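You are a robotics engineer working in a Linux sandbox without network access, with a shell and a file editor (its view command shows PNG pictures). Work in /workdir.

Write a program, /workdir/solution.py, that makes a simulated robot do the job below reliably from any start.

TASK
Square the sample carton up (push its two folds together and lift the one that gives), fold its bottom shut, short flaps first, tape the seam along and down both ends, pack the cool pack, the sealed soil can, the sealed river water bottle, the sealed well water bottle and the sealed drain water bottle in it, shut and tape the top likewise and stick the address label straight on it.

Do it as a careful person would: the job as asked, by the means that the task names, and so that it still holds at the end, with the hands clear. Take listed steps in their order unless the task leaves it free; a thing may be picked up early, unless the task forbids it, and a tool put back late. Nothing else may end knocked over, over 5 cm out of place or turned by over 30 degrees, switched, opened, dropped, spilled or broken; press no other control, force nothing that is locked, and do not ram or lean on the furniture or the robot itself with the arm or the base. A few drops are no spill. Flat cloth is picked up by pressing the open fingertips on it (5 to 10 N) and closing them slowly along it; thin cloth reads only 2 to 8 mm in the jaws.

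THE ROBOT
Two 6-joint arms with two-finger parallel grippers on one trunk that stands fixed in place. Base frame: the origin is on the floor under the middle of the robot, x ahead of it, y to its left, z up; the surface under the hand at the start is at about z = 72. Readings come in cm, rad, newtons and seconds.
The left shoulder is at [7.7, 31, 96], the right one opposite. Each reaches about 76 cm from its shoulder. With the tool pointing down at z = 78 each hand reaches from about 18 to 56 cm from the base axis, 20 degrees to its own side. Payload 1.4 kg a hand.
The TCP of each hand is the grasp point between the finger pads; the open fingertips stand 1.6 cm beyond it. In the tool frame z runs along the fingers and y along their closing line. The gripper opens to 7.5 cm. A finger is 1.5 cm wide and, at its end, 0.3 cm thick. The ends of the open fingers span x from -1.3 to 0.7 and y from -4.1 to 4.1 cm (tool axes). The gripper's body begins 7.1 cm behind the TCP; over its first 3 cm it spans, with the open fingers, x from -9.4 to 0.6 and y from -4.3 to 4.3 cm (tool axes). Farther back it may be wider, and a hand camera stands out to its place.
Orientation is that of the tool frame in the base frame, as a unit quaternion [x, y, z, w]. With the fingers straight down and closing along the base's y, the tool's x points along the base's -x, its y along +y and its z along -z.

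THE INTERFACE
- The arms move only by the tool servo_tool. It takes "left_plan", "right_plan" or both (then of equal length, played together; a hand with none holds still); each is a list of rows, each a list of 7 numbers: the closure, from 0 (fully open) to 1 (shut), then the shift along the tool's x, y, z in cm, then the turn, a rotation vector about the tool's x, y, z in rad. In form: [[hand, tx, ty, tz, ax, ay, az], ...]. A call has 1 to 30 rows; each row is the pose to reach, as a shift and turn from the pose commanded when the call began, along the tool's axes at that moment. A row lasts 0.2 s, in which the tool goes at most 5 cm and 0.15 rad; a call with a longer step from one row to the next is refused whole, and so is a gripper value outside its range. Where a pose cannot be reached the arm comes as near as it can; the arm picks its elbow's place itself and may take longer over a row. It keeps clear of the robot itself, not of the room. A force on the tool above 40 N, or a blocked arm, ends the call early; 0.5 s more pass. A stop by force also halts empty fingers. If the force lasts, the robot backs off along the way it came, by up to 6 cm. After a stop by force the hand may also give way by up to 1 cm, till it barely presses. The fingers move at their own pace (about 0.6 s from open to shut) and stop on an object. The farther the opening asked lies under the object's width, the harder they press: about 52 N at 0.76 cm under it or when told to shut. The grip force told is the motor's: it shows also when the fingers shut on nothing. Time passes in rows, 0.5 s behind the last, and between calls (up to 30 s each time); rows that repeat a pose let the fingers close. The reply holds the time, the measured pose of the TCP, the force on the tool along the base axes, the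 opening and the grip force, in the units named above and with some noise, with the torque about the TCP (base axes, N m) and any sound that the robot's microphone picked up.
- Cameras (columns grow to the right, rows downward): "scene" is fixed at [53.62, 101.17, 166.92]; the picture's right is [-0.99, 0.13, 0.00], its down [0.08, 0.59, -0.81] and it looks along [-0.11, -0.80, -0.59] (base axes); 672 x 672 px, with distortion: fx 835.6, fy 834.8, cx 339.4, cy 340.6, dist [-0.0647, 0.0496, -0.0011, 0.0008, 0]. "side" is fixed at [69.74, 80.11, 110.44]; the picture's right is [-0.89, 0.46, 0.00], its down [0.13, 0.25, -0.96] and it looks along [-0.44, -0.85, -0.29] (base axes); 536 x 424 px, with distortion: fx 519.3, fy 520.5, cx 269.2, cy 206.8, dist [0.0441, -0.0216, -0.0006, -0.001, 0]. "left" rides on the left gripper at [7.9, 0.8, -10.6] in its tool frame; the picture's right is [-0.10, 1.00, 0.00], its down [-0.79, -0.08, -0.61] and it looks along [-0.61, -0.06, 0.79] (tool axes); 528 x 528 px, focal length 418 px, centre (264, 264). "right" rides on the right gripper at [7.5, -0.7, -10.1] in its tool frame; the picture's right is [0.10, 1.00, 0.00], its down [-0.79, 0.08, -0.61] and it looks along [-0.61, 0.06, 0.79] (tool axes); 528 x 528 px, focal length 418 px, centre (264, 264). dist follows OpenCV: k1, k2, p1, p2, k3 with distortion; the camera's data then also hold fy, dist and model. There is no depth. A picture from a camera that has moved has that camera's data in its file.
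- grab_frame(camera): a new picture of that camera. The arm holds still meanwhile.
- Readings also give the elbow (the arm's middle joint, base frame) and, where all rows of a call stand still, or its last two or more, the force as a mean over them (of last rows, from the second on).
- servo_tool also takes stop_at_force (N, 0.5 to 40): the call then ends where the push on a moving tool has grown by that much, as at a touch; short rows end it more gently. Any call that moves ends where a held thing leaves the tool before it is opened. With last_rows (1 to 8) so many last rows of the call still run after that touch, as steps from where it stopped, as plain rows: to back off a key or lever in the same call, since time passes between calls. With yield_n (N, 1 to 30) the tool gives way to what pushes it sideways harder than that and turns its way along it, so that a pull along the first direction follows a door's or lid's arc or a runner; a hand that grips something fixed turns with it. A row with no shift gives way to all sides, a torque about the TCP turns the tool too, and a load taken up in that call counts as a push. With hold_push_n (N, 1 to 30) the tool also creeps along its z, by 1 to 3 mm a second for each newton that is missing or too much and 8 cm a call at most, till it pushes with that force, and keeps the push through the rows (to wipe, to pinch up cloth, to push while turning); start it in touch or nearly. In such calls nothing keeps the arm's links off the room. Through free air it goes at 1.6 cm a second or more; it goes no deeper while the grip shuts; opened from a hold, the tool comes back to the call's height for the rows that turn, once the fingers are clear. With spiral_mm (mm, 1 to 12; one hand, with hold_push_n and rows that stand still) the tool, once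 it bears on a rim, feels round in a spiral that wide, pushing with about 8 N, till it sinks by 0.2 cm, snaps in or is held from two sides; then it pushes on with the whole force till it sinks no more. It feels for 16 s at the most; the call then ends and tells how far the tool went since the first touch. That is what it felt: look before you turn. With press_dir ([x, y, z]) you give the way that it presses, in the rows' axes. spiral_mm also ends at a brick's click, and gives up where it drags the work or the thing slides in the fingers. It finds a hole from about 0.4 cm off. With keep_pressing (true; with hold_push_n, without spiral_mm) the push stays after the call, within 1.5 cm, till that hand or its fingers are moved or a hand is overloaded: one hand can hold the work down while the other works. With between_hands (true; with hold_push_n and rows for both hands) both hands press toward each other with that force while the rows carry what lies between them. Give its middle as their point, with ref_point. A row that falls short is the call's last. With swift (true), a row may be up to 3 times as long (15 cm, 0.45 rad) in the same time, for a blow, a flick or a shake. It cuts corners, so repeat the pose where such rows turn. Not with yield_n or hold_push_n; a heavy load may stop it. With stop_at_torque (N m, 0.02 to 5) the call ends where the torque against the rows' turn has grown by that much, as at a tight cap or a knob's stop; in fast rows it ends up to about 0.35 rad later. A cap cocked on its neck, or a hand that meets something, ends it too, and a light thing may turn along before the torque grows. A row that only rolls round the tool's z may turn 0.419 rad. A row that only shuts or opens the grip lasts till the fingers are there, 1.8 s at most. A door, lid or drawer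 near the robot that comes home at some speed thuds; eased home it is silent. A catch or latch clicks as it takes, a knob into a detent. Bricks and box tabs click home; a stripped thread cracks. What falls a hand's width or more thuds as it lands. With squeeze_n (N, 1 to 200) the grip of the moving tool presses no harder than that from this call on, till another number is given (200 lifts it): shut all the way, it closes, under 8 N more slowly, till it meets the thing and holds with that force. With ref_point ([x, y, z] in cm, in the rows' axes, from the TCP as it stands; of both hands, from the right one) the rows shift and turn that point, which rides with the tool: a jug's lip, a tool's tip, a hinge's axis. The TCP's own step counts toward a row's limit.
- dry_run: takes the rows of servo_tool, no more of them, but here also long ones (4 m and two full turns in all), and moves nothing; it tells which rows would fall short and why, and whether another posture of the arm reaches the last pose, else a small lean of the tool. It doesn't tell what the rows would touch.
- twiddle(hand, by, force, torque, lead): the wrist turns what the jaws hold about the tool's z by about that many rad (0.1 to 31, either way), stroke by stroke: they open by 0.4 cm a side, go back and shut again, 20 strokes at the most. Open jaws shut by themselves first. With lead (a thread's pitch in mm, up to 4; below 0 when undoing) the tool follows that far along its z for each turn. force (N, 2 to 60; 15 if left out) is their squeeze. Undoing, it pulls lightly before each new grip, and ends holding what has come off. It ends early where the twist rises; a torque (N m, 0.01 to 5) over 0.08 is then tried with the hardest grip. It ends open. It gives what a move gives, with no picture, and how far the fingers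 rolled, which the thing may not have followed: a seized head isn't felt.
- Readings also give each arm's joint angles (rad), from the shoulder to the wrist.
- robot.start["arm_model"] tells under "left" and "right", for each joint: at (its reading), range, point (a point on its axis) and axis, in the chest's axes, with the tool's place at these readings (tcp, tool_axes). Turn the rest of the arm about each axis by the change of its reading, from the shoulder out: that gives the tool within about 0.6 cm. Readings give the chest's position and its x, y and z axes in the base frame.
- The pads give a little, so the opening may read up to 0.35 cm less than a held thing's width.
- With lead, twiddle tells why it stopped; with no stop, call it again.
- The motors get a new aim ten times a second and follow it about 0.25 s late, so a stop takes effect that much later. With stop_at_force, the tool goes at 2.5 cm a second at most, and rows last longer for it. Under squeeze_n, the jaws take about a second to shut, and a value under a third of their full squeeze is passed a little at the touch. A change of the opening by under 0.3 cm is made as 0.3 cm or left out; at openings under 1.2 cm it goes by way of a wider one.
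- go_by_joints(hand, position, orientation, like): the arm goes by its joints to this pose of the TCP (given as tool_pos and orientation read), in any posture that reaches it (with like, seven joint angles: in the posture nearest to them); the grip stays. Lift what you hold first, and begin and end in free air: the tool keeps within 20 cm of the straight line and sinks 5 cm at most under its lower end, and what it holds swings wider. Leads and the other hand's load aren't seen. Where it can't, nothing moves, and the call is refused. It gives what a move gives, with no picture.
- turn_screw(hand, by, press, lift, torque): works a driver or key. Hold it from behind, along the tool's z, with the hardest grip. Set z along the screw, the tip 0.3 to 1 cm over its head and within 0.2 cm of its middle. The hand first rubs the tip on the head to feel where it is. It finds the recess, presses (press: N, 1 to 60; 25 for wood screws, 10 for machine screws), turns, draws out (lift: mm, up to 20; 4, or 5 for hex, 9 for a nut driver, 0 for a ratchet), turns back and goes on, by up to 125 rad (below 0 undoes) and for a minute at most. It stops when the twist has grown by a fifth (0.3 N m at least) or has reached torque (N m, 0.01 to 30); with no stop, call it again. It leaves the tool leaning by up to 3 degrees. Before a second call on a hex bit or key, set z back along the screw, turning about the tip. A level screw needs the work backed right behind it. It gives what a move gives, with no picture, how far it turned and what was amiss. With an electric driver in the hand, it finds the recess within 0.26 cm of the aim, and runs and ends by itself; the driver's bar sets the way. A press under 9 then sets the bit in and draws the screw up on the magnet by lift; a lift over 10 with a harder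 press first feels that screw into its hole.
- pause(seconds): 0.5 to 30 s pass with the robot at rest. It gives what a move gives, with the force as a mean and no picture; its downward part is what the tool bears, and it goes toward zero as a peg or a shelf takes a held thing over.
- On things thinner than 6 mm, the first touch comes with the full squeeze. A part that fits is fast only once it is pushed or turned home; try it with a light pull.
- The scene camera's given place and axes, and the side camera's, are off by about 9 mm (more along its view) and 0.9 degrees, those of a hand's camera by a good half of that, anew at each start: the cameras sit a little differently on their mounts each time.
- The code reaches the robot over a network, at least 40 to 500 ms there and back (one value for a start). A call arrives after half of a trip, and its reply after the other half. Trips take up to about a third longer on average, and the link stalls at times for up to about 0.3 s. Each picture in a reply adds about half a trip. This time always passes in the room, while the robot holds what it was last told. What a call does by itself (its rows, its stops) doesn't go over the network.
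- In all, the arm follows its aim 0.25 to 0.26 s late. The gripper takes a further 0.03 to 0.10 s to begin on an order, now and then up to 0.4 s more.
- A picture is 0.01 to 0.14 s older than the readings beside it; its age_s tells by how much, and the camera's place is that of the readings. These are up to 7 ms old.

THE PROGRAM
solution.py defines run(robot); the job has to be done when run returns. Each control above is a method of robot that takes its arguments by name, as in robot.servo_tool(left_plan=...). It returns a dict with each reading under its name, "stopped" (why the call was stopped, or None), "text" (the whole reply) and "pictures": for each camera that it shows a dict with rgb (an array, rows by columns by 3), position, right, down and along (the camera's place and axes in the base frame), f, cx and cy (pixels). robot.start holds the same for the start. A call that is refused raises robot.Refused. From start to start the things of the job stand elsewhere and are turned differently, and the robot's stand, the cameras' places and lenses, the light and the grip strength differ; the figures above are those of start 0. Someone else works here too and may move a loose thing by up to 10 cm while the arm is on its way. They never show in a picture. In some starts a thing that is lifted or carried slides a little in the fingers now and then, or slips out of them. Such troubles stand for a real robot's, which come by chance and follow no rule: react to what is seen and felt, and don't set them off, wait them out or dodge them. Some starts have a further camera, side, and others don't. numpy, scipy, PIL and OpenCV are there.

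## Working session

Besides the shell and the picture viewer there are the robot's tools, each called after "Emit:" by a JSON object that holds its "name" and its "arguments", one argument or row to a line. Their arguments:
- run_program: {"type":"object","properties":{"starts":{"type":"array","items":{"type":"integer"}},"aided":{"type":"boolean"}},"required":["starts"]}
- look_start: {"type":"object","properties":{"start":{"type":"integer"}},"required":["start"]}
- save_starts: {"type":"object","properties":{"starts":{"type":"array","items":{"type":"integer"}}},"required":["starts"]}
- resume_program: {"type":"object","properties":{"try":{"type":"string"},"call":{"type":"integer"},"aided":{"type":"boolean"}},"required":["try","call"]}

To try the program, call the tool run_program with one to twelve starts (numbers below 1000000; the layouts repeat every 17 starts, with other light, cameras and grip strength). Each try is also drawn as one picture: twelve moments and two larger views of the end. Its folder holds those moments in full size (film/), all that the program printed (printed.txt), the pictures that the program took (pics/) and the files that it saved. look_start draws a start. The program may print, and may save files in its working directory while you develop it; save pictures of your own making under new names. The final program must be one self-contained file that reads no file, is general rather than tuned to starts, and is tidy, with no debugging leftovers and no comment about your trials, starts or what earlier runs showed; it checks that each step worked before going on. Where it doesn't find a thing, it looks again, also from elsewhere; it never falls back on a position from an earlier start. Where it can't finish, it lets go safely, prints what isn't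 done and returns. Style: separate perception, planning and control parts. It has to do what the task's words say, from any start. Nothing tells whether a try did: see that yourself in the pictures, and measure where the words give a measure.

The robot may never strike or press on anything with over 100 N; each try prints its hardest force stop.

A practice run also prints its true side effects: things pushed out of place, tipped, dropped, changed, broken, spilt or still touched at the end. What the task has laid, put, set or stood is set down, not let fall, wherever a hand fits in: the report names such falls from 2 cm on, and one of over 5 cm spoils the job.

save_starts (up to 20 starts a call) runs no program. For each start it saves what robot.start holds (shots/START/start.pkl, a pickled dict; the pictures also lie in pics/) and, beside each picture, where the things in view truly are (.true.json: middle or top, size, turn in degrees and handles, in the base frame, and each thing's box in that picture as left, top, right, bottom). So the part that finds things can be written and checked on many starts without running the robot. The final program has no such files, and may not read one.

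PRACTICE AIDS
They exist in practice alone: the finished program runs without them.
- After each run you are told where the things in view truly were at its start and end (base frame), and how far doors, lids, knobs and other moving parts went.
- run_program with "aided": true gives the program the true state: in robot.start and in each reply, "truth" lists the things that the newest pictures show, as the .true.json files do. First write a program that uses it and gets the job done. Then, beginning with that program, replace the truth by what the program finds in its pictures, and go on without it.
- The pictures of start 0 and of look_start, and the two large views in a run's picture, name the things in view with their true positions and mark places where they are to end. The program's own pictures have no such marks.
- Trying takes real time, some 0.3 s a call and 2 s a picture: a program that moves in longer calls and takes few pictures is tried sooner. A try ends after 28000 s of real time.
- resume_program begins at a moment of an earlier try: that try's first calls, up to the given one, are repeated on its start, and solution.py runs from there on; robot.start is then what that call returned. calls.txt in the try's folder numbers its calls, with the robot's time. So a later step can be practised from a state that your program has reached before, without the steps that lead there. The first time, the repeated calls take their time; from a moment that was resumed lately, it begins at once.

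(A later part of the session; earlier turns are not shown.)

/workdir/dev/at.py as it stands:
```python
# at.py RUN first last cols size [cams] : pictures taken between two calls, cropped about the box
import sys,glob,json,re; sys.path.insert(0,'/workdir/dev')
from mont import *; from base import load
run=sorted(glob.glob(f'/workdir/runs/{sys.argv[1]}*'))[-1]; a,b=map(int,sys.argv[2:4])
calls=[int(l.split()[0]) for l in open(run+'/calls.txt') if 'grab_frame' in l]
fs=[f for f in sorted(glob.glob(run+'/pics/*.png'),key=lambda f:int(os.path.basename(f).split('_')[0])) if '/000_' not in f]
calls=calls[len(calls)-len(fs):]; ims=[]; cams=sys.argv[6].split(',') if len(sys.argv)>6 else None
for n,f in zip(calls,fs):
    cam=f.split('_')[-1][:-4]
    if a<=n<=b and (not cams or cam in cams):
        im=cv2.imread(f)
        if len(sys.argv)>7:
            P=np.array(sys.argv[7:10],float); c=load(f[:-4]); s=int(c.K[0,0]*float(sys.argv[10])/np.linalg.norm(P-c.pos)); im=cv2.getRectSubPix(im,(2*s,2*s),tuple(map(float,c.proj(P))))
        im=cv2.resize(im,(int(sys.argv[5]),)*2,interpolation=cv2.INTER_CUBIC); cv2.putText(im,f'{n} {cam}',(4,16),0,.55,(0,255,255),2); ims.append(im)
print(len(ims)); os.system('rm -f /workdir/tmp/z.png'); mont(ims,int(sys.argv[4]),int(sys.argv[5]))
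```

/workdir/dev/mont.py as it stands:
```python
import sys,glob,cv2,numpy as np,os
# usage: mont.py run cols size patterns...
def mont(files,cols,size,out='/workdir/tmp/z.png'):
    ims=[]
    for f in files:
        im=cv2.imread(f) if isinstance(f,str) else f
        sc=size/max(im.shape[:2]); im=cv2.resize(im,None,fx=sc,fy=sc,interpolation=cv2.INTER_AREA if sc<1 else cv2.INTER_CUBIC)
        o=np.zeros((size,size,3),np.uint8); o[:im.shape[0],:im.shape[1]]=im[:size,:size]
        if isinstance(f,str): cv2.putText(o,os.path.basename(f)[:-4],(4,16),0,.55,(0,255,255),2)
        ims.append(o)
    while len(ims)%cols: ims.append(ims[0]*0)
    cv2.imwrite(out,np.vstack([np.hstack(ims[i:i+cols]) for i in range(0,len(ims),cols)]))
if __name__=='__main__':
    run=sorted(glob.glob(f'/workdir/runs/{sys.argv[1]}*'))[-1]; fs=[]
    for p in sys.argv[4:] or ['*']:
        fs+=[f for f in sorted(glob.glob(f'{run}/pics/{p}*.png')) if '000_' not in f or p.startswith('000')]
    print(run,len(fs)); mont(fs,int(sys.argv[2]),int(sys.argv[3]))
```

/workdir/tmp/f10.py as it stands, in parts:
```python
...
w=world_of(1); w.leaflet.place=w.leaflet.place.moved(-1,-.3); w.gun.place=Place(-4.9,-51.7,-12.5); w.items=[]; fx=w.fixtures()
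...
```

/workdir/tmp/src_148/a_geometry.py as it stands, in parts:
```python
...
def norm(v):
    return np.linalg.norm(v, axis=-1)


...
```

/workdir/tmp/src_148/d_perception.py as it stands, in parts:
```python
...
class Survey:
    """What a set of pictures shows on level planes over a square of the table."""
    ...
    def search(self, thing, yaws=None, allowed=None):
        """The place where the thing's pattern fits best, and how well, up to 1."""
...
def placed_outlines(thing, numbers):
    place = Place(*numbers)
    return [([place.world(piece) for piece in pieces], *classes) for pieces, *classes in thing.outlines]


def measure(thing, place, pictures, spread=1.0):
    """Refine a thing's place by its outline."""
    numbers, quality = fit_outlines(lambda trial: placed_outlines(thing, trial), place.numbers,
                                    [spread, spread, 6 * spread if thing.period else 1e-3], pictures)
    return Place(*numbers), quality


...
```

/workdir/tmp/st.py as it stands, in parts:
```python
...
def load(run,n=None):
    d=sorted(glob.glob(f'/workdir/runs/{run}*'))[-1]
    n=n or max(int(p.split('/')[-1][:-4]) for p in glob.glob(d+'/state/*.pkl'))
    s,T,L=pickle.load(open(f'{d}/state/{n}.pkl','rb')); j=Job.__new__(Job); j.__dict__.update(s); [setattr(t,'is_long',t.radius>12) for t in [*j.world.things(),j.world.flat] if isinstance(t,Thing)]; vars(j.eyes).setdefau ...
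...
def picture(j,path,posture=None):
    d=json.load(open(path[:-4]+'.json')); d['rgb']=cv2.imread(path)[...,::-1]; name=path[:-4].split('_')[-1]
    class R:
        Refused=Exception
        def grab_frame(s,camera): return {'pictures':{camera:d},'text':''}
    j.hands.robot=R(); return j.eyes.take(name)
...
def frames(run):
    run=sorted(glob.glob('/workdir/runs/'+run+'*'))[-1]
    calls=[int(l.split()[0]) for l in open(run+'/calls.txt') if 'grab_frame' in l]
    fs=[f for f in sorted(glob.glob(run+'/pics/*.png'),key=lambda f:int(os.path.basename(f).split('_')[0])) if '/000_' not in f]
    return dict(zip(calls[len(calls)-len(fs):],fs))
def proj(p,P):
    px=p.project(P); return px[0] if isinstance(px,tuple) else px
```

```bash
cd /workdir/dev; grep -n "def style" -A22 ../src/*.py | cut -d- -f2- | cut -c1-130; grep -n "seam_way\|taping_spheres\|roller_at\|room_to_pin\|SKI_ON\|long_folds" ../src/*.py ../dev/devrun.py | cut -c1-170; cat ../src/o_turn.py | sed -n 1,30p; cat ../src/k_items.py
```

```text
../src/l_erect.py:14:    def style(self, motion, subject, **conditions):
15-        style, room = self.rating(motion, subject, **conditions)
16-        if room < -1:
17-            raise Setback('no room for the hand')
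18-        return style
19-
20-    def way(self, motion, subject, **conditions):
21-        return motion.way(subject, *self.style(motion, subject, **conditions))
22-
23-    def slide_flat(self, goal):
24-        """Slide the flat carton to a place under a fingertip of each hand."""
25-        hands, world, flat = self.hands, self.world, self.world.carton
26-        for _ in range(5):
27-            if flat.place.moved(8).distance(goal.moved(8)) < 1.2 and abs(wrap(flat.place.yaw - goal.yaw)) < 4:
28-                return
29-            path, ways = slide_path(world, goal), None
30-            for count in (9, 5) if path else ():
31-                ways = ways or plan_slide(world, self.arms, path[:count], world.solids(flat))
32-            if not ways:
33-                raise Setback('no way to slide the carton')
34-            self.approach(**{hand: way[0].raised(5) for hand, way in ways.items()})
35-            self.confirm(flat, *HANDS)
36-            hands.move(**{hand: way[0].raised(1.2) for hand, way in ways.items()})
../src/f_motions.py:203:    rot, (first, _) = turn(box.place.u, lean) @ box.place.aim(head, 90 + 31.6), long_folds(box)
../src/f_motions.py:214:def long_folds(box):
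../src/f_motions.py:224:        on_long_flap(box, side, angle, dip) for angle in (0, 40, long_folds(box)[side])]
../src/f_motions.py:243:SKI_ON = Motion(RIGHT, ski, (0, 180), (0, 8, 15))
../src/f_motions.py:294:def roller_at(box, u, height, force=ZERO, lean=None):
../src/f_motions.py:304:def seam_way(box):
../src/f_motions.py:305:    return [roller_at(box, *stop) for stop in (
../src/f_motions.py:310:def taping_spheres(arm, box):
../src/f_motions.py:312:    return swept_by(arm, [target.opened(HANDLE_WIDTH) for target in seam_way(box)[2:]], HELD_GUN.spheres)
../src/f_motions.py:319:TAPE_SEAM = Motion(RIGHT, seam_way)
../src/g_layout.py:26:    steps = [(motion, {}) for motion in (SKI_ON, *ROLL_LONG.values(), *SHUT_LONG.values())]
../src/g_layout.py:46:def room_to_pin(arms, box, solids):
../src/g_layout.py:48:    (style,), (room,) = PIN_DOWN.rate(arms[LEFT], box, solids, other=taping_spheres(arms[RIGHT], box))
../src/g_layout.py:49:    pressing = {LEFT: PIN_DOWN.way(box, *style)[1].pushing(-16 * Z), RIGHT: roller_at(box, -END_U, 1, -3 * Z)}
../src/g_layout.py:72:    rooms = np.minimum(rooms, [min(room_to_pin(arms, taped, fixtures) for taped in (box.at(at), box.at(at).upright()))
../src/m_fold.py:113:        hands, fold = self.hands, long_folds(self.world.carton)[side]
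../src/m_fold.py:124:        above, down = self.way(SKI_ON, box, other=swept_by(self.arms[LEFT], self.way(ROLL_LONG[side], box)))
../src/m_fold.py:139:        first, second = long_folds(self.world.carton)
../src/n_tape.py:106:        hands.move(speed, 2.5, right=[roller_at(box, u, height, self.firmness * force, *lean).shifted(
../src/n_tape.py:183:        above, pin = self.way(PIN_DOWN, box, other=taping_spheres(self.arms[RIGHT], box))
../src/n_tape.py:184:        self.travel(RIGHT, roller_at(box, ROLLER_U + 4, -TAPE_DOWN), without=(self.world.gun,))


class Turner(Taper):
    """Turning the carton over between both hands."""

    SQUEEZE, CARTON_WEIGHT = 5.0, 1.0
    LAG = 1.5                            # how far the foot of the box trails the hand that sets it down

    def lay_on_side(self):
        """Lift the box between two fingertips, so that it swings from its flaps onto its far wall."""
        hands, box = self.hands, self.world.carton
        styles = {hand: self.style(TURN_OVER[hand], box, work=swing_of(box)) for hand in HANDS}

        def clamp(place, stop, off=0.0, squeeze=0.0, lift=0.0):
            return {hand: pivot(place, hand, *stop, *styles[hand]).shifted(sign * off * place.u)
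                    .pushing(lift * Z - sign * squeeze * place.u) for hand, sign in OUTWARD.items()}

        start, top, end = SWING
        self.approach(**clamp(box.place, start, off=4.5))
        self.confirm_box(*HANDS)
        hands.move(1.2, **clamp(box.place, start, off=1.5))
        hands.settle(*HANDS, within=0.3)
        hands.move(CREEP, **clamp(box.place, start))
        hands.move(ramp=0.7, **clamp(box.place, start, squeeze=self.SQUEEZE))
        for place, stop in ((box.place, top), (self.work, np.add(end, (0, 1)))):
            self.check_clamp()
            self.world.carton = after_swing(place)
            hands.move(0.5, 3, rest=3, **clamp(place, stop, squeeze=self.SQUEEZE, lift=self.CARTON_WEIGHT / 2))
        hands.move(CREEP, **clamp(self.work, np.add(end, (0, -0.3)), squeeze=self.SQUEEZE))
        hands.move(ramp=0.7, **clamp(self.work, end))

class Packer(Worker):
    """Moving the items about."""

    carry = None                         # the one that was begun last

    def take_item(self, carry):
        """Pick an item up. Returns False if it no longer stands where the carry was planned for."""
        hands, item, hand, self.carry = self.hands, carry.item, carry.hand, carry
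        by_cap = item.grip_height > 3
        glancing = by_cap and carry.dip < 70
        self.park(OTHER[hand])
        self.travel(hand, carry.pick().raised(HOVER[0]).backed(HOVER[1]))
        for _ in range(3):
            picture = self.eyes.take(hand)
            place = sight(item, picture) or self.confirm(item, hand)
            place = gauge(item, place, picture) if glancing else place
            moved, item.place = norm((place.origin - item.place.origin)[:2]), place
            if moved > 2:
                return False
            grip = carry.pick()
            near = grip.raised(HOVER[0] / 2).backed(HOVER[1] / 2)
            hands.descend(hand, near, grip)
            if hands.lag(hand)[2] < 1.1:
                break
            hands.move(1.2, **{hand: near})                         # a finger has come down on it: look from closer
        else:
            raise Setback(f'the fingers do not get round the {item.name}')
        if by_cap:
            hands.settle(hand, within=0.4)
        if glancing:
            hands.grip_gently(hand)
        else:
            hands.grip(hand, 0)
        if not -0.7 < hands.gap(hand) - item.width < 1.1:
            raise Setback(f'the {item.name} is not in the fingers')
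        hands.loads[hand] = item_load(item, grip)
        hands.move(1.5, **{hand: grip.raised(9).opened(0)})
        return True

    def set_item(self, carry, in_box):
        hands, item, hand, end = self.hands, carry.item, carry.hand, carry.setting().opened(0)
        inward = (self.world.carton.place.origin - carry.foot) * [0.14, 0.14, 0]
        way = [end.raised(9)]
        if in_box:
            way = [end.raised(19).shifted(inward), end.raised(10).shifted(inward), end.raised(5)]
        self.travel(hand, way[0], without=(item,))
        hands.move(**{hand: way + [end.raised(1.2)]})
        hands.settle(hand)
        if hands.gap(hand) < item.width - 0.8:
            raise Setback(f'the {item.name} has slipped out')
        if hands.lag(hand)[2] > 1.2 and not in_box:
            raise Setback(f'something is under the {item.name}')
        hands.move(CREEP, **{hand: end.raised(0 if in_box else -0.4)})
        hands.loads[hand] = Load()
        item.place = Place(*carry.foot[:2], carry.set_head + carry.pick_yaw - carry.pick_head)
        item.place.origin[2] = carry.foot[2]
        gap = item.width + (1.2 if in_box else GRIP_SLACK)
        hands.move(**{hand: end})
        hands.grip(hand, gap)
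        away = way[::-1] if in_box else [end.raised(HOVER[0]).backed(HOVER[1])]
        hands.move(2.5, **{hand: [target.opened(gap) for target in away]})

    def regain(self, carry):
        """After a setback: put the item back if it is still held, and find it again."""
        hands, item, hand = self.hands, carry.item, carry.hand
        if hands.loads[hand].weight and hands.gap(hand) > item.width - 0.8:
            self.withdraw(hand)
            self.travel(hand, carry.pick().opened(0).raised(9), without=(item,))
            hands.move(**{hand: carry.pick().opened(0).raised(1.2)})
            hands.move(CREEP, **{hand: carry.pick().opened(0)})
        if hands.loads[hand].weight:
            hands.loads[hand] = Load()
            item.place = Place(*hands.pose(hand).pos[:2], item.place.yaw)
        hands.grip(hand, item.width + GRIP_SLACK)
        hands.move(**{hand: hands.targets[hand].raised(max(0, TABLE_Z + 12 - hands.targets[hand].pos[2]))})
        if not self.world.in_box(item):
            self.find(item)

    def bring(self, item, goal_for, zone=NO_SPHERES, pinned=()):
        """Bring an item to a goal, by way of another spot if need be; items in the way are moved first."""
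        world, relays = self.world, []
        for attempt in range(12):
            if world.in_box(item):
                return
            self.check_things()
            goal = goal_for(item)
            carry = goal.in_box and item.lying and attempt < 7 and plan_righting(world, self.arms, item, relays)
            carry = carry or plan_bringing(world, self.arms, item, goal, pinned, relays)
            if not carry:
                break
            blockers = carry.blockers(world, self.arms)
            if blockers and len(pinned) < 2:
                self.put_aside(blockers[0], np.vstack([zone, carry.sweep(self.arms)]), (*pinned, item))
                continue
            try:
                if self.take_item(carry):
                    self.set_item(carry, goal.in_box and carry.final)
                    if carry.final:
                        return
                    relays.append(carry.foot)
                    if isinstance(carry, Righting):
                        relays.clear()
                        self.find(item)
            except Setback as setback:
                print(f'Trying again: {setback}')
                self.regain(carry)
        raise Setback(f'no way to move the {item.name}')

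    def put_aside(self, item, zone, pinned=()):
        box = Box(self.work, 90).upright().solids()
        self.bring(item, lambda _: table_goal(self.world, self.arms, item, zone, item.place.origin, box), zone, pinned)

    def clear(self, zone):
        """Move all items out of the spheres that the work needs."""
        for _ in range(8):
            for item in in_the_way(self.world, zone)[:1]:
                self.put_aside(item, zone)

    def pack(self):
        world = self.world
        while world.items:
            item = world.items[0]
            self.bring(item, lambda _: box_goal(world, self.arms, item))
            world.packed.append(world.items.pop(0))
        self.park(*HANDS)
        self.find_box(1, 6)
```

View /workdir/runs/148_start142/film.png

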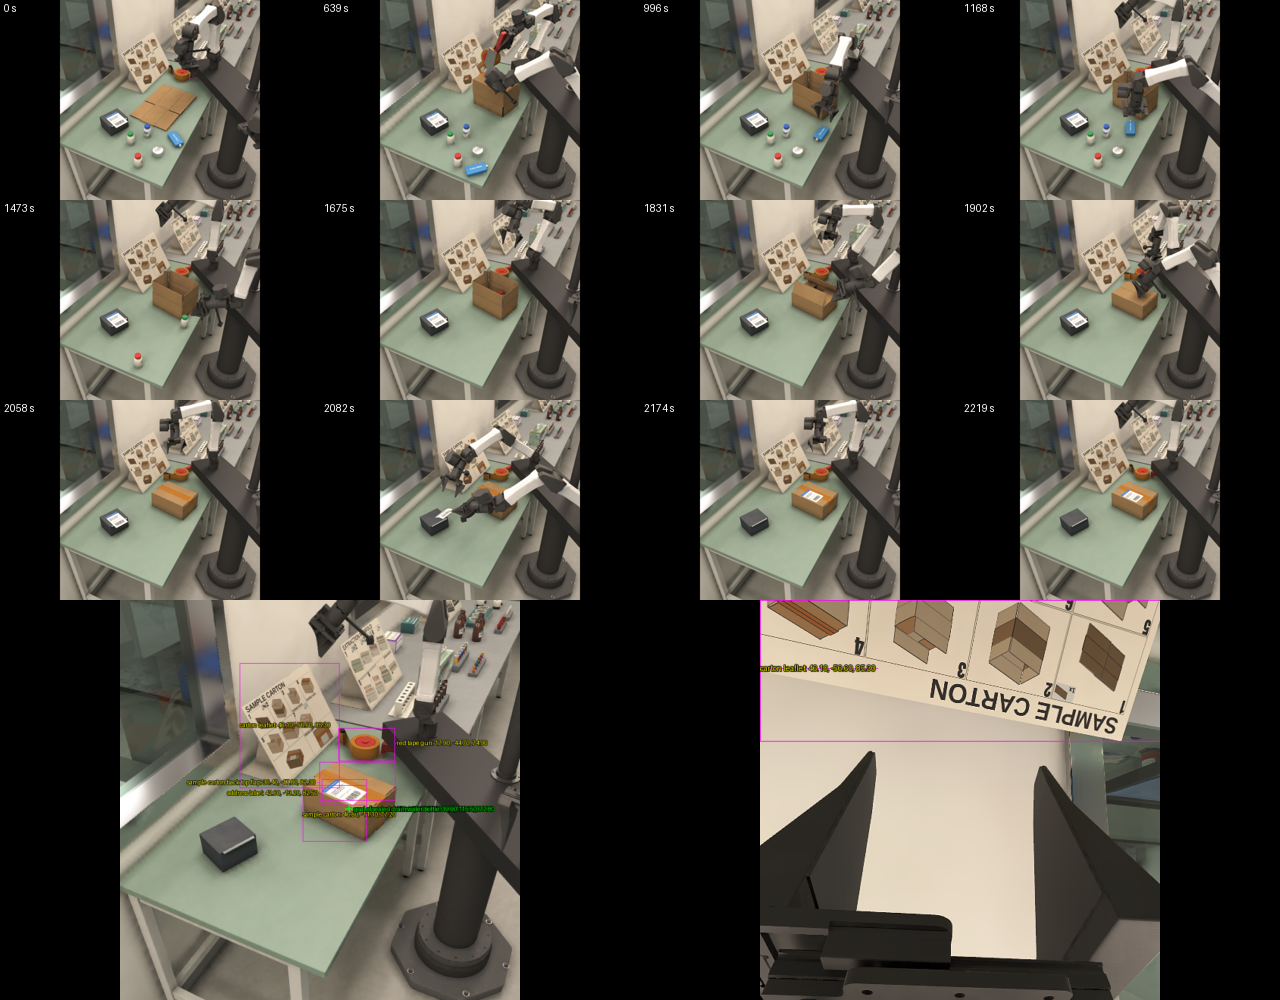

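```bash
cd /workdir; awk '$2>860 && $2<1260 {printf "%s:%.0f%s ", $1, $2-p, ($4=="servo_tool"?"":"G"); } {p=$2}' runs/148_start142/calls.txt; echo; grep -n "def check_things" -A28 src/j_worker.py | cut -d- -f2-; grep -n "def confirm(" -A16 src/j_worker.py | cut -d- -f2-; cd dev; ./show sight locate_thing is_clear; cd ..; grep -n "carry\|MOVED\|find cool" runs/146_start131/log.txt | head -50 | cut -c1-140
```

```text
348:5 349:2 350:2 351:1 352:2 353:2 354:0G 355:8 356:0G 357:2 358:2 359:2 360:2 361:3 362:1 363:2 364:1 365:2 366:1 367:2 368:2 369:0G 370:2 371:1 372:1 373:7 374:2 375:0G 376:4 377:0G 378:1G 379:0G 380:5 381:7 382:2 383:0G 384:2 385:2 386:2 387:2 388:7 389:4 390:2 391:2 392:1 393:2 394:2 395:0G 396:6 397:6 398:0G 399:0G 400:4 401:0G 402:0G 403:0G 404:2 405:1 406:0G 407:4 408:0G 409:0G 410:6 411:2 412:0G 413:0G 414:8 415:4 416:0G 417:0G 418:6 419:6 420:0G 421:0G 422:8 423:4 424:0G 425:0G 426:6 427:6 428:0G 429:0G 430:4 431:0G 432:0G 433:7 434:4 435:0G 436:2 437:2 438:2 439:2 440:3 441:2 442:2 443:1 444:2 445:2 446:0G 447:8 448:0G 449:2 450:2 451:2 452:2 453:7 454:4 455:1 456:2 457:1 458:2 459:1 460:2 461:2 462:0G 463:2 464:2 465:2 466:4 467:0G 468:7 469:0G 470:1G 471:0G 472:8 473:5 474:0G 475:2 476:2 477:2 478:2 479:1 480:1 481:0G 482:2 483:1G 484:0G 485:0G 486:8 487:1 488:0G 489:2 490:2 491:2 492:2 493:7 494:2 495:2 496:1 497:2 498:2 499:0G 500:5 501:7 502:4 503:0G 504:2 505:1 506:2 507:2 508:2 509:1 510:1 511:0G 512:5 513:1G 514:0G 515:0G 516:4 517:2 518:0G 519:2 520:2 521:2 522:2 523:6 524:3 
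208:    def check_things(self):
        """A glance from the scene camera, to follow whatever has been moved."""
        world, pictures = self.world, [self.eyes.take('scene')]
        for thing in world.loose():
            points = thing.place.world(thing.pattern[0][0])
            shown = in_sight(pictures[0].pos[None], points, world.solids(thing))[0]
            shown &= pictures[0].classes_at(points) != HIDDEN
            if shown.mean() > 0.8 and self.search_near(thing, pictures, 2, 4)[1] < 0.3:
                place, score = self.search_near(thing, pictures)
                if score > 0.5:
                    thing.place = place
                with suppress(Setback):
                    self.find(thing)

    def confirm(self, thing, *hands):
        """From where the hands wait: make sure that a thing is still in its place, and measure it once more."""
        pictures = [self.eyes.take(name) for name in ('scene', *hands)]
        (_, anywhere), (_, here) = self.search_near(thing, pictures, 12, 20), self.search_near(thing, pictures, 2, 4)
        if anywhere > max(here + 0.15, 0.3):
            raise Setback(f'the {thing.name} is not where it was')
        return measure(thing, thing.place, pictures, 0.7)[0]

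    def locate(self, guesses, pictures, spread):
        """Fit the box to pictures; the tape on the gun, which has the colour of card, is left out."""
        for picture in pictures:
            picture.hide(gun_spheres([self.world.gun.place])[0], GUN_SPHERES[:, 3] + 2, {CARD})
        return locate_box(guesses, pictures, spread)

    def find_box(self, shear=6, flaps=10, hands=HANDS, or_else=()):
222:    def confirm(self, thing, *hands):
        """From where the hands wait: make sure that a thing is still in its place, and measure it once more."""
        pictures = [self.eyes.take(name) for name in ('scene', *hands)]
        (_, anywhere), (_, here) = self.search_near(thing, pictures, 12, 20), self.search_near(thing, pictures, 2, 4)
        if anywhere > max(here + 0.15, 0.3):
            raise Setback(f'the {thing.name} is not where it was')
        return measure(thing, thing.place, pictures, 0.7)[0]

    def locate(self, guesses, pictures, spread):
        """Fit the box to pictures; the tape on the gun, which has the colour of card, is left out."""
        for picture in pictures:
            picture.hide(gun_spheres([self.world.gun.place])[0], GUN_SPHERES[:, 3] + 2, {CARD})
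        return locate_box(guesses, pictures, spread)

    def find_box(self, shear=6, flaps=10, hands=HANDS, or_else=()):
        """Measure the opened carton anew; its shear and its flaps may have changed by about so much."""
        world = self.world
# d_perception.py
def is_clear(score, quality):
    """Whether a thing's pattern and outline fit well enough to act on."""
    return score > 0.45 and score + quality > 0.85 or score > 0.3 and quality > 0.85
# d_perception.py
def sight(thing, picture):
    """Where one uncalibrated picture shows a thing whose place is roughly known, or None."""
    yaws = thing.place.yaw + np.arange(-12, 13, 3) if thing.period else None
    survey = Survey([picture], thing.place.origin, 6 + thing.radius)
    place, score = survey.search(thing, yaws, norm(survey.points - thing.place.origin[:2]) < 6)
    if score < (0.3 if thing.period else 0.55):
        return None
    place, quality = measure(thing, place, [picture])
    return place if quality > 0.6 else None
52:MOVED well water bottle [ 8.7 -3.1 -0. ] False
53:carry cool pack left 72 0.0 313 [38. 12. 72.] 0 1.2 False
56:carry well water bottle left 64 0.0 0 [60. 38. 72.] 0 1.6 True
69:carry cool pack left 80 0.0 312 [38. 14. 72.] 40 0.1 False
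72:carry cool pack left 72 0.0 313 [42. 14. 72.] 20 1.3 False
74:carry cool pack left 80 0.0 312 [34. 12. 72.] 40 0.0 False
76:carry cool pack left 72 0.0 312 [42. 14. 72.] 20 1.1 False
78:carry cool pack left 80 0.0 312 [38. 14. 72.] 40 0.1 False
80:carry cool pack left 72 0.0 313 [42. 14. 72.] 20 1.2 False
93:carry cool pack left 80 0.0 313 [38. 14. 72.] 40 0.3 False
97:carry cool pack left 72 0.0 313 [38. 14. 72.] 40 1.4 False
99:carry cool pack left 80 0.0 312 [38. 14. 72.] 40 0.4 False
101:carry cool pack left 72 0.0 313 [38. 14. 72.] 40 1.5 False
104:carry cool pack left 80 0.0 313 [36. 14. 72.] 40 0.5 False
106:carry cool pack left 72 0.0 313 [38. 14. 72.] 40 1.5 False
108:carry cool pack left 80 0.0 313 [38. 14. 72.] 40 0.4 False
110:carry cool pack left 72 0.0 312 [38. 14. 72.] 40 1.4 False
124:carry cool pack left 80 0.0 313 [36. 14. 72.] 40 0.3 False
127:carry cool pack left 72 0.0 312 [38. 14. 72.] 20 1.0 False
130:carry cool pack left 80 0.0 313 [36. 14. 72.] 40 0.2 False
132:carry cool pack left 72 0.0 313 [38. 14. 72.] 40 1.4 False
146:carry cool pack right 72 0.0 40 [ 60. -24.  72.] 20 1.5 True
```

```bash
cd /workdir; sed -n 66,92p runs/146_start131/log.txt | cut -c1-150; python3 dev/at.py 148_start142 394 436 6 264 left,right; cp tmp/z.png tmp/z1.png; cd dev; ./show measure
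```

```text
#94 set_item:2784 L 60,38,78 e-0.3,0.1,-0.1 a0 g3.0 
#95 set_item:2785 L 60,38,78 e-0.3,0.1,-0.0 a0 g4.8 
#96 set_item:2787 L 58,38,86 e-0.2,-0.2,-0.6 a1 g4.8 
carry cool pack left 80 0.0 312 [38. 14. 72.] 40 0.1 False
#98 take_item:2738 L 50,7,82 e0.1,-0.4,0.3 a0 g7.0 
#99 take_item:2738 L 50,7,82 e-0.2,0.4,-0.6 a1 g7.0 
carry cool pack left 72 0.0 313 [42. 14. 72.] 20 1.3 False
#102 take_item:2738 L 52,4,82 e-0.0,0.2,-0.3 a1 g7.0 
carry cool pack left 80 0.0 312 [34. 12. 72.] 40 0.0 False
#105 take_item:2738 L 50,7,82 e-0.1,0.1,-0.1 a0 g7.0 
carry cool pack left 72 0.0 312 [42. 14. 72.] 20 1.1 False
#108 take_item:2738 L 52,4,82 e0.0,0.2,0.1 a1 g7.0 
carry cool pack left 80 0.0 312 [38. 14. 72.] 40 0.1 False
#111 take_item:2738 L 50,7,82 e-0.1,-0.0,-0.2 a0 g7.0 
carry cool pack left 72 0.0 313 [42. 14. 72.] 20 1.2 False
#114 take_item:2738 L 52,4,82 e-0.0,0.0,-0.3 a0 g7.0 
Setback while trying to make room: no way to move the cool pack
#117 let_go:3625 L 52,4,82 e-0.0,0.0,-0.3 a0 g7.0 | R 37,-51,111 e0.1,0.4,0.5 a1 g7.5 
#118 withdraw:2526 R 37,-51,111 e0.1,0.4,0.5 a1 g7.5 
#119 withdraw:2526 L 52,4,82 e-0.1,-0.0,-0.3 a1 g7.5 
#120 park:2509 L 37,51,111 e-0.0,0.2,-0.2 a0 g7.5 
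#122 look_at:2565 R 25,-20,98 e-0.4,0.1,0.1 a0 g7.5 
   box  [  39.4   -8.6 -157.8    4.9   -0.4    0.6   -0.6    2.6] err [-1.1 -1.2 -1.8  2.9 -0.4  0.6 -0.6  2.6] 0.97
#125 look_at:2565 R 24,-21,97 e-0.1,0.1,0.1 a0 g7.5 
   find carton [  39.3   -8.7 -157.3] err [-1.2 -1.3 -1.3] [1.13, 1.11]
#128 look_at:2565 R 9,-46,97 e-0.0,-0.0,0.1 a0 g7.5 
   find tape gun [ 12.3 -52.  424.5] err [-2.1 -0.1 -1.5] [0.97, 0.68]
11
# d_perception.py
def measure(thing, place, pictures, spread=1.0):
    """Refine a thing's place by its outline."""
    numbers, quality = fit_outlines(lambda trial: placed_outlines(thing, trial), place.numbers,
                                    [spread, spread, 6 * spread if thing.period else 1e-3], pictures)
    return Place(*numbers), quality
```

View /workdir/tmp/z1.png

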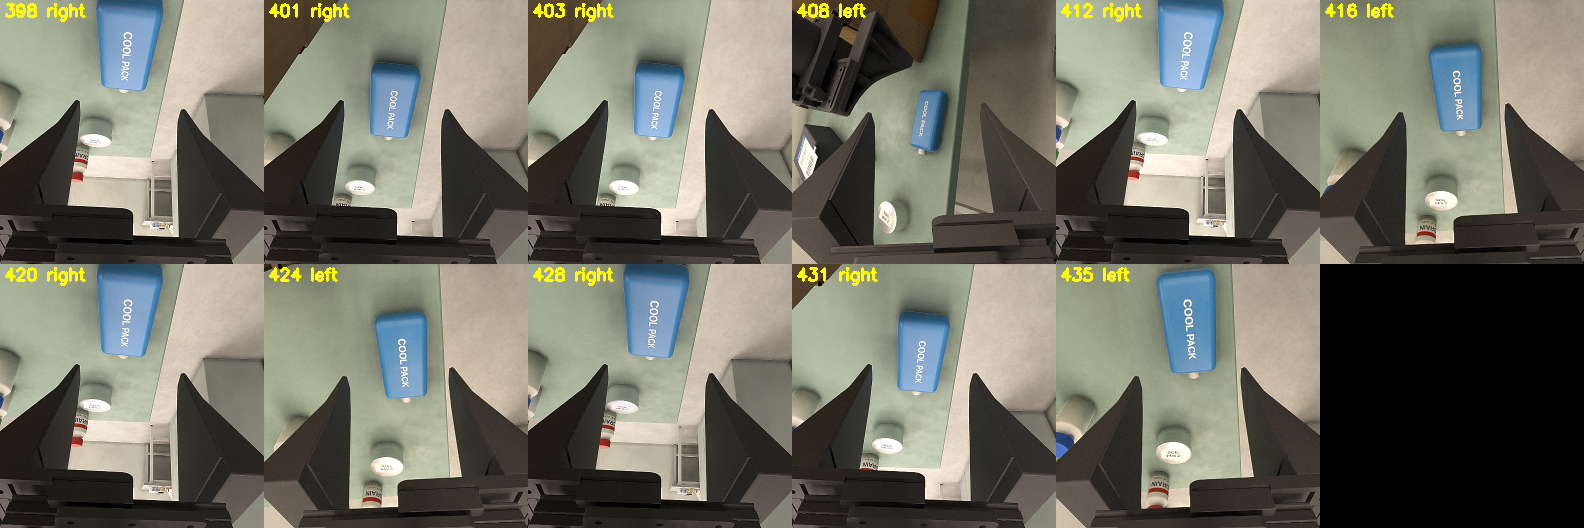

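```bash
cd /workdir; cat > tmp/r4.py <<'EOF'
from st import *
j,T=load('146_start131',44); fs=frames('146_start131'); w=j.world
item=[t for t in w.items if 'cool' in t.name][0]; print(item.place.numbers)
ims=[]
for n in sorted(fs):
    if 99<n<112 and 'left' in fs[n]:
        d=json.load(open(fs[n][:-4]+'.json'))
        print(n,fs[n][-14:],np.round(d['position'],1),np.round(d['along'],2))
        ims.append(cv2.resize(cv2.imread(fs[n]),(400,400)))
cv2.imwrite('/workdir/tmp/z.png',np.hstack(ims))
EOF
cd tmp; python3 r4.py; cd ../dev; ./show fit_outlines CoolPack Survey; grep -n "HOVER =" ../src/*.py; grep -n "def take(" -A26 ../src/d_perception.py | cut -d- -f2-
```

```text
[ 52.7   3.5 132.9]
100 s/122_left.png [43.2 15.5 92.4] [ 0.5 -0.5 -0.7]
103 s/125_left.png [44.6 13.6 90.9] [ 0.6 -0.6 -0.6]
106 s/128_left.png [43.2 14.9 92.8] [ 0.5 -0.5 -0.7]
109 s/131_left.png [44.6 13.3 91.3] [ 0.6 -0.6 -0.6]
# d_perception.py
class Survey:
    """What a set of pictures shows on level planes over a square of the table."""
    CELL = 0.4
    def __init__(self, pictures, middle, reach):
        self.pictures, self.planes = pictures, {}
        self.corner, self.size = np.asarray(middle[:2]) - reach, int(2 * reach / self.CELL) + 1
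        self.points = self.CELL * np.stack(np.indices((self.size, self.size)), -1) + self.corner
    def votes(self, height, wanted):
        """From -1 to 1 for each cell: whether the pictures show these classes there. Steep views count most."""
        if height not in self.planes:
            points = np.dstack([self.points, np.full(self.points.shape[:2], TABLE_Z + height)])
            classes = np.array([picture.classes_at(points) for picture in self.pictures], np.uint8)
            steepness = np.float32([unit(picture.pos - points)[..., 2] ** 4 for picture in self.pictures])
            weights = steepness * (classes != HIDDEN)
            self.planes[height] = classes, weights / np.maximum(weights.sum(0), 1e-6)
        classes, weights = self.planes[height]
        return np.where(among(classes, wanted), weights, -weights).sum(0)
    def search(self, thing, yaws=None, allowed=None):
        """The place where the thing's pattern fits best, and how well, up to 1."""
        if yaws is None:
            yaws = np.arange(0, thing.period, 6) if thing.period else [0]
        pad = int(34 / self.CELL)
        maps = [np.pad(self.votes(points[0, 2], wanted), pad) for points, wanted in thing.pattern]
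        covered = np.pad(np.float32(under_beam(self.points) & thing.is_long), pad)
        best = None, -1.0
        for yaw in yaws:
            score, hidden = np.zeros((2, self.size, self.size), np.float32)
            for (points, _), votes in zip(thing.pattern, maps):
                shifts = pad + np.rint(points @ spin(2, math.radians(yaw)).T / self.CELL).astype(int)
                windows = [np.s_[i:i + self.size, j:j + self.size] for i, j, _ in shifts]
                score += sum(votes[window] for window in windows) / len(windows)
                hidden += sum(covered[window] for window in windows[::3]) / len(windows[::3])
            score = cv2.blur(score, (3, 3)) / (len(maps) - np.minimum(hidden, 0.35 * len(maps)))
            if allowed is not None:
                score[~allowed] = -1
            cell = np.unravel_index(score.argmax(), score.shape)
            if score[cell] > best[1]:
                best = Place(*self.points[cell], yaw), float(score[cell])
        return best
# d_perception.py
def fit_outlines(shape, start, spread, pictures, reaches=(1.2, 0.6, 0.4)):
    """Fit a model to the edges in the pictures.
    shape(numbers) gives the outlines as a Thing has them, in the base frame; `spread` tells how far
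    each number may lie off `start`. Returns the numbers and the share of the outline that fits.
    """
    start, spread = np.array(start, float), np.array(spread, float)
    steps, quality = np.zeros(len(start)), 0.0
    for reach in reaches:
        matches = [[Edges(picture, *outline, reach) for picture in pictures]
                   for outline in shape(start + steps * spread)]
        def errors(trial):
            outlines = shape(start + trial * spread)
            return np.concatenate([edges.errors(np.vstack(outline[0])) for outline, row in zip(outlines, matches)
                                   for edges in row])
        steps = least_squares(lambda trial: np.r_[tempered(errors(trial), max(1.5, 3 * reach)), 2 * trial], steps,
                              max_nfev=12).x
        visible = sum(edges.visible for row in matches for edges in row)
        quality = (np.abs(errors(steps)) < 3).sum() / max(visible, 10)
    return start + steps * spread, quality
../src/f_motions.py:144:PINCH_HOVER = 5.5
../src/h_items.py:9:HOVER = 4, 5                             # how far the hand waits over an item, and back along the fingers
128:    def take(self, name):
        data = self.hands.call('grab_frame', camera=name)['pictures'][name]
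        colours = log_colours(data['rgb'])
        reference = table_colour(colours, self.greys[name])
        if reference is not None:
            self.reference.setdefault(name, []).append(reference)
        reference = np.median(self.reference.get(name, [self.greys[name] + [-0.11, -0.05, 5.05]]), 0)
        posture = None
        if name in HANDS:
            (eye, axes), (offset, tilt) = camera_pose(data), self.told_mounts[name]
            joints = self.hands.arms[name].solve(eye - axes @ tilt.T @ offset, axes @ tilt.T)[0]
            posture = np.array([joints, self.hands.wrench(name), self.hands.drag[name]])
        picture = Picture(name, data, colours - reference, posture)
        self.aim_cameras([picture])
        self.hide_robot(picture)
        return picture

    def hide_robot(self, picture):
        picture.hide(BEAM_BALLS, np.full(len(BEAM_BALLS), 5.0), DULL)
        for hand in HANDS:
            centres, radii = self.hands.spheres(hand)[0][:len(RADII)], RADII
            picture.hide(centres, radii + (0.7 if hand == picture.name else 2.5), DULL)
            if hand != picture.name:
                picture.hide(centres[len(HAND):], radii[len(HAND):] + 1, {PALE})


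# ---- searching by pattern
```

View /workdir/tmp/z.png

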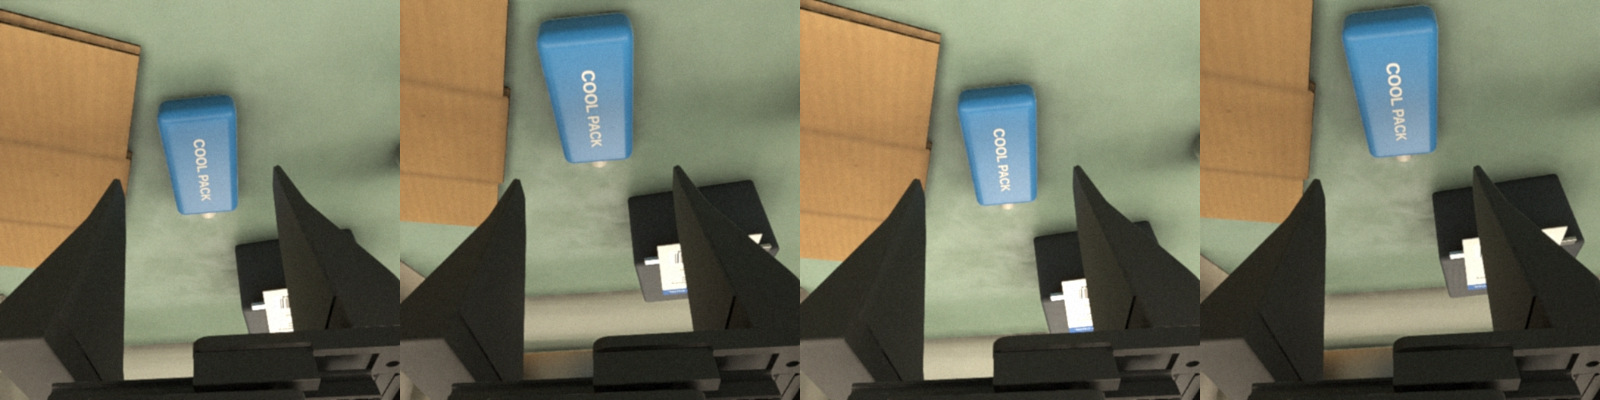

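```bash
cd /workdir; cat > tmp/r4.py <<'EOF'
from st import *
j,T=load('146_start131',44); fs=frames('146_start131'); w=j.world
item=[t for t in w.items if 'cool' in t.name][0]; print(item.place.numbers)
j.eyes.hide_robot=lambda p:None
ims=[]
for n in (100,103,106,109):
    p=picture(j,fs[n]); yaws=item.place.yaw+np.arange(-12,13,3)
    survey=Survey([p],item.place.origin,6+item.radius); place,score=survey.search(item,yaws,norm(survey.points-item.place.origin[:2])<6)
    m,q=measure(item,place,[p]); print(n,p.pos,place.numbers,round(score,2),m.numbers,round(q,2))
    im=cv2.imread(fs[n]); pal=np.random.RandomState(1).randint(0,255,(32,3)).astype(np.uint8)
    cl=cv2.resize(pal[p.classes],(528,528),interpolation=cv2.INTER_NEAREST)
    for o in placed_outlines(item,m.numbers):
        for x,y in proj(p,np.vstack(o[0])).reshape(-1,2): cv2.circle(im,(int(x),int(y)),2,(0,0,255),-1)
    ims.append(np.vstack([im[:330,100:430],cl[:330,100:430]]))
cv2.imwrite('/workdir/tmp/z.png',np.hstack(ims))
EOF
cd tmp; python3 r4.py; grep -n "cool pack" -B2 -A8 ../src/b_things.py | cut -c1-150 | head -60;  grep -n "class Picture" -A48 ../src/d_perception.py | cut -d- -f2-
```

```text
[ 52.7   3.5 132.9]
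100 [43.2 15.7 91.9] [ 52.    4.8 132.9] 0.57 [ 52.9   3.4 132.7] 0.78
103 [44.6 13.8 90.4] [ 52.8   3.2 129.9] 0.48 [ 52.7   3.1 132.3] 0.8
106 [43.2 15.2 92.3] [ 51.6   4.4 132.9] 0.61 [ 52.8   3.2 132.3] 0.76
109 [44.6 13.5 90.8] [ 50.    6.  135.9] 0.52 [ 50.1   6.1 132. ] 0.68
105-    outlines = [([cuboid((-4.7, 4.7), (-2.3, 2.3), (0, 2.4)), cuboid((-4.9, 4.9), (-2.6, 2.6), (0.5, 1.9))],
106-                 {AZURE}, {TABLE})]
107:    return Item('cool pack', pattern, outlines, ((-5.8, 5.8), (-2.6, 2.6), (0, 2.4), 0), 180, 5.2, 0.8, 1.3)
108-
109-
110-class Table:
111-    """The table top. A wall with a window frame stands behind it, and other furniture may stand at its sides."""
112-
113-    def __init__(self, place, half):
114-        self.place, self.half = place, half
115-
45:class Picture:
    """The classes of a picture's pixels, with the camera that took it."""

    def __init__(self, name, data, colours, posture):
        self.name, self.classes = name, classify(colours)
        self.lit = colours[..., 2] > -0.22      # as bright as card that faces upward
        self.warmth = (colours[..., 0] - colours[..., 1]).astype(np.float16)
        self.posture = posture                  # of a hand: joint readings, wrench and drag
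        self.pos, self.rot = camera_pose(data)
        self.focal = np.array([data['f'], data.get('fy', data['f'])], float)
        self.centre = np.array([data['cx'], data['cy']], float)
        self.distortion = np.array(data.get('dist', np.zeros(5)), float)

    def depth(self, points):
        return (points - self.pos) @ self.rot[:, 2]

    def project(self, points):
        seen = (points - self.pos) @ self.rot
        xy = np.clip(seen[..., :2] / np.maximum(seen[..., 2:], 0.1), -3, 3)
        if self.distortion.any():
            k1, k2, p1, p2, k3 = self.distortion
            square = np.minimum((xy ** 2).sum(-1, keepdims=True), 1.2)
            xy = xy * (1 + square * (k1 + square * (k2 + square * k3)) + 2 * xy @ [[p2], [p1]]) + square * [p2, p1]
        return xy * self.focal + self.centre

    def sample(self, pixels, layer=None):
        layer = self.classes if layer is None else layer
        rows, columns = layer.shape
        x, y = np.moveaxis(np.rint(pixels).astype(int), -1, 0)
        inside = (x >= 0) & (x < columns) & (y >= 0) & (y < rows)
        return np.where(inside, layer[np.clip(y, 0, rows - 1), np.clip(x, 0, columns - 1)], HIDDEN)

    def classes_at(self, points):
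        return np.where(self.depth(points) > 3, self.sample(self.project(points)), HIDDEN)

    def hide(self, centres, radii, only=SEEN):
        """Mark as hidden the pixels of some classes that these spheres cover."""
        cover = np.zeros(self.classes.shape, np.uint8)
        for pixel, depth, radius in zip(self.project(centres), self.depth(centres), radii):
            if depth > radius + 0.5:
                cv2.circle(cover, tuple(int(x) for x in pixel), int(self.focal[0] * radius / depth), 1, -1)
        self.classes[(cover > 0) & among(self.classes, only)] = HIDDEN


def among(classes, wanted):
    return np.isin(np.arange(HIDDEN + 1), list(wanted))[classes]


BEAM_BALLS = patch((-6, 13.7), (-41.3, 41.3), 82.4, 3.0)
```

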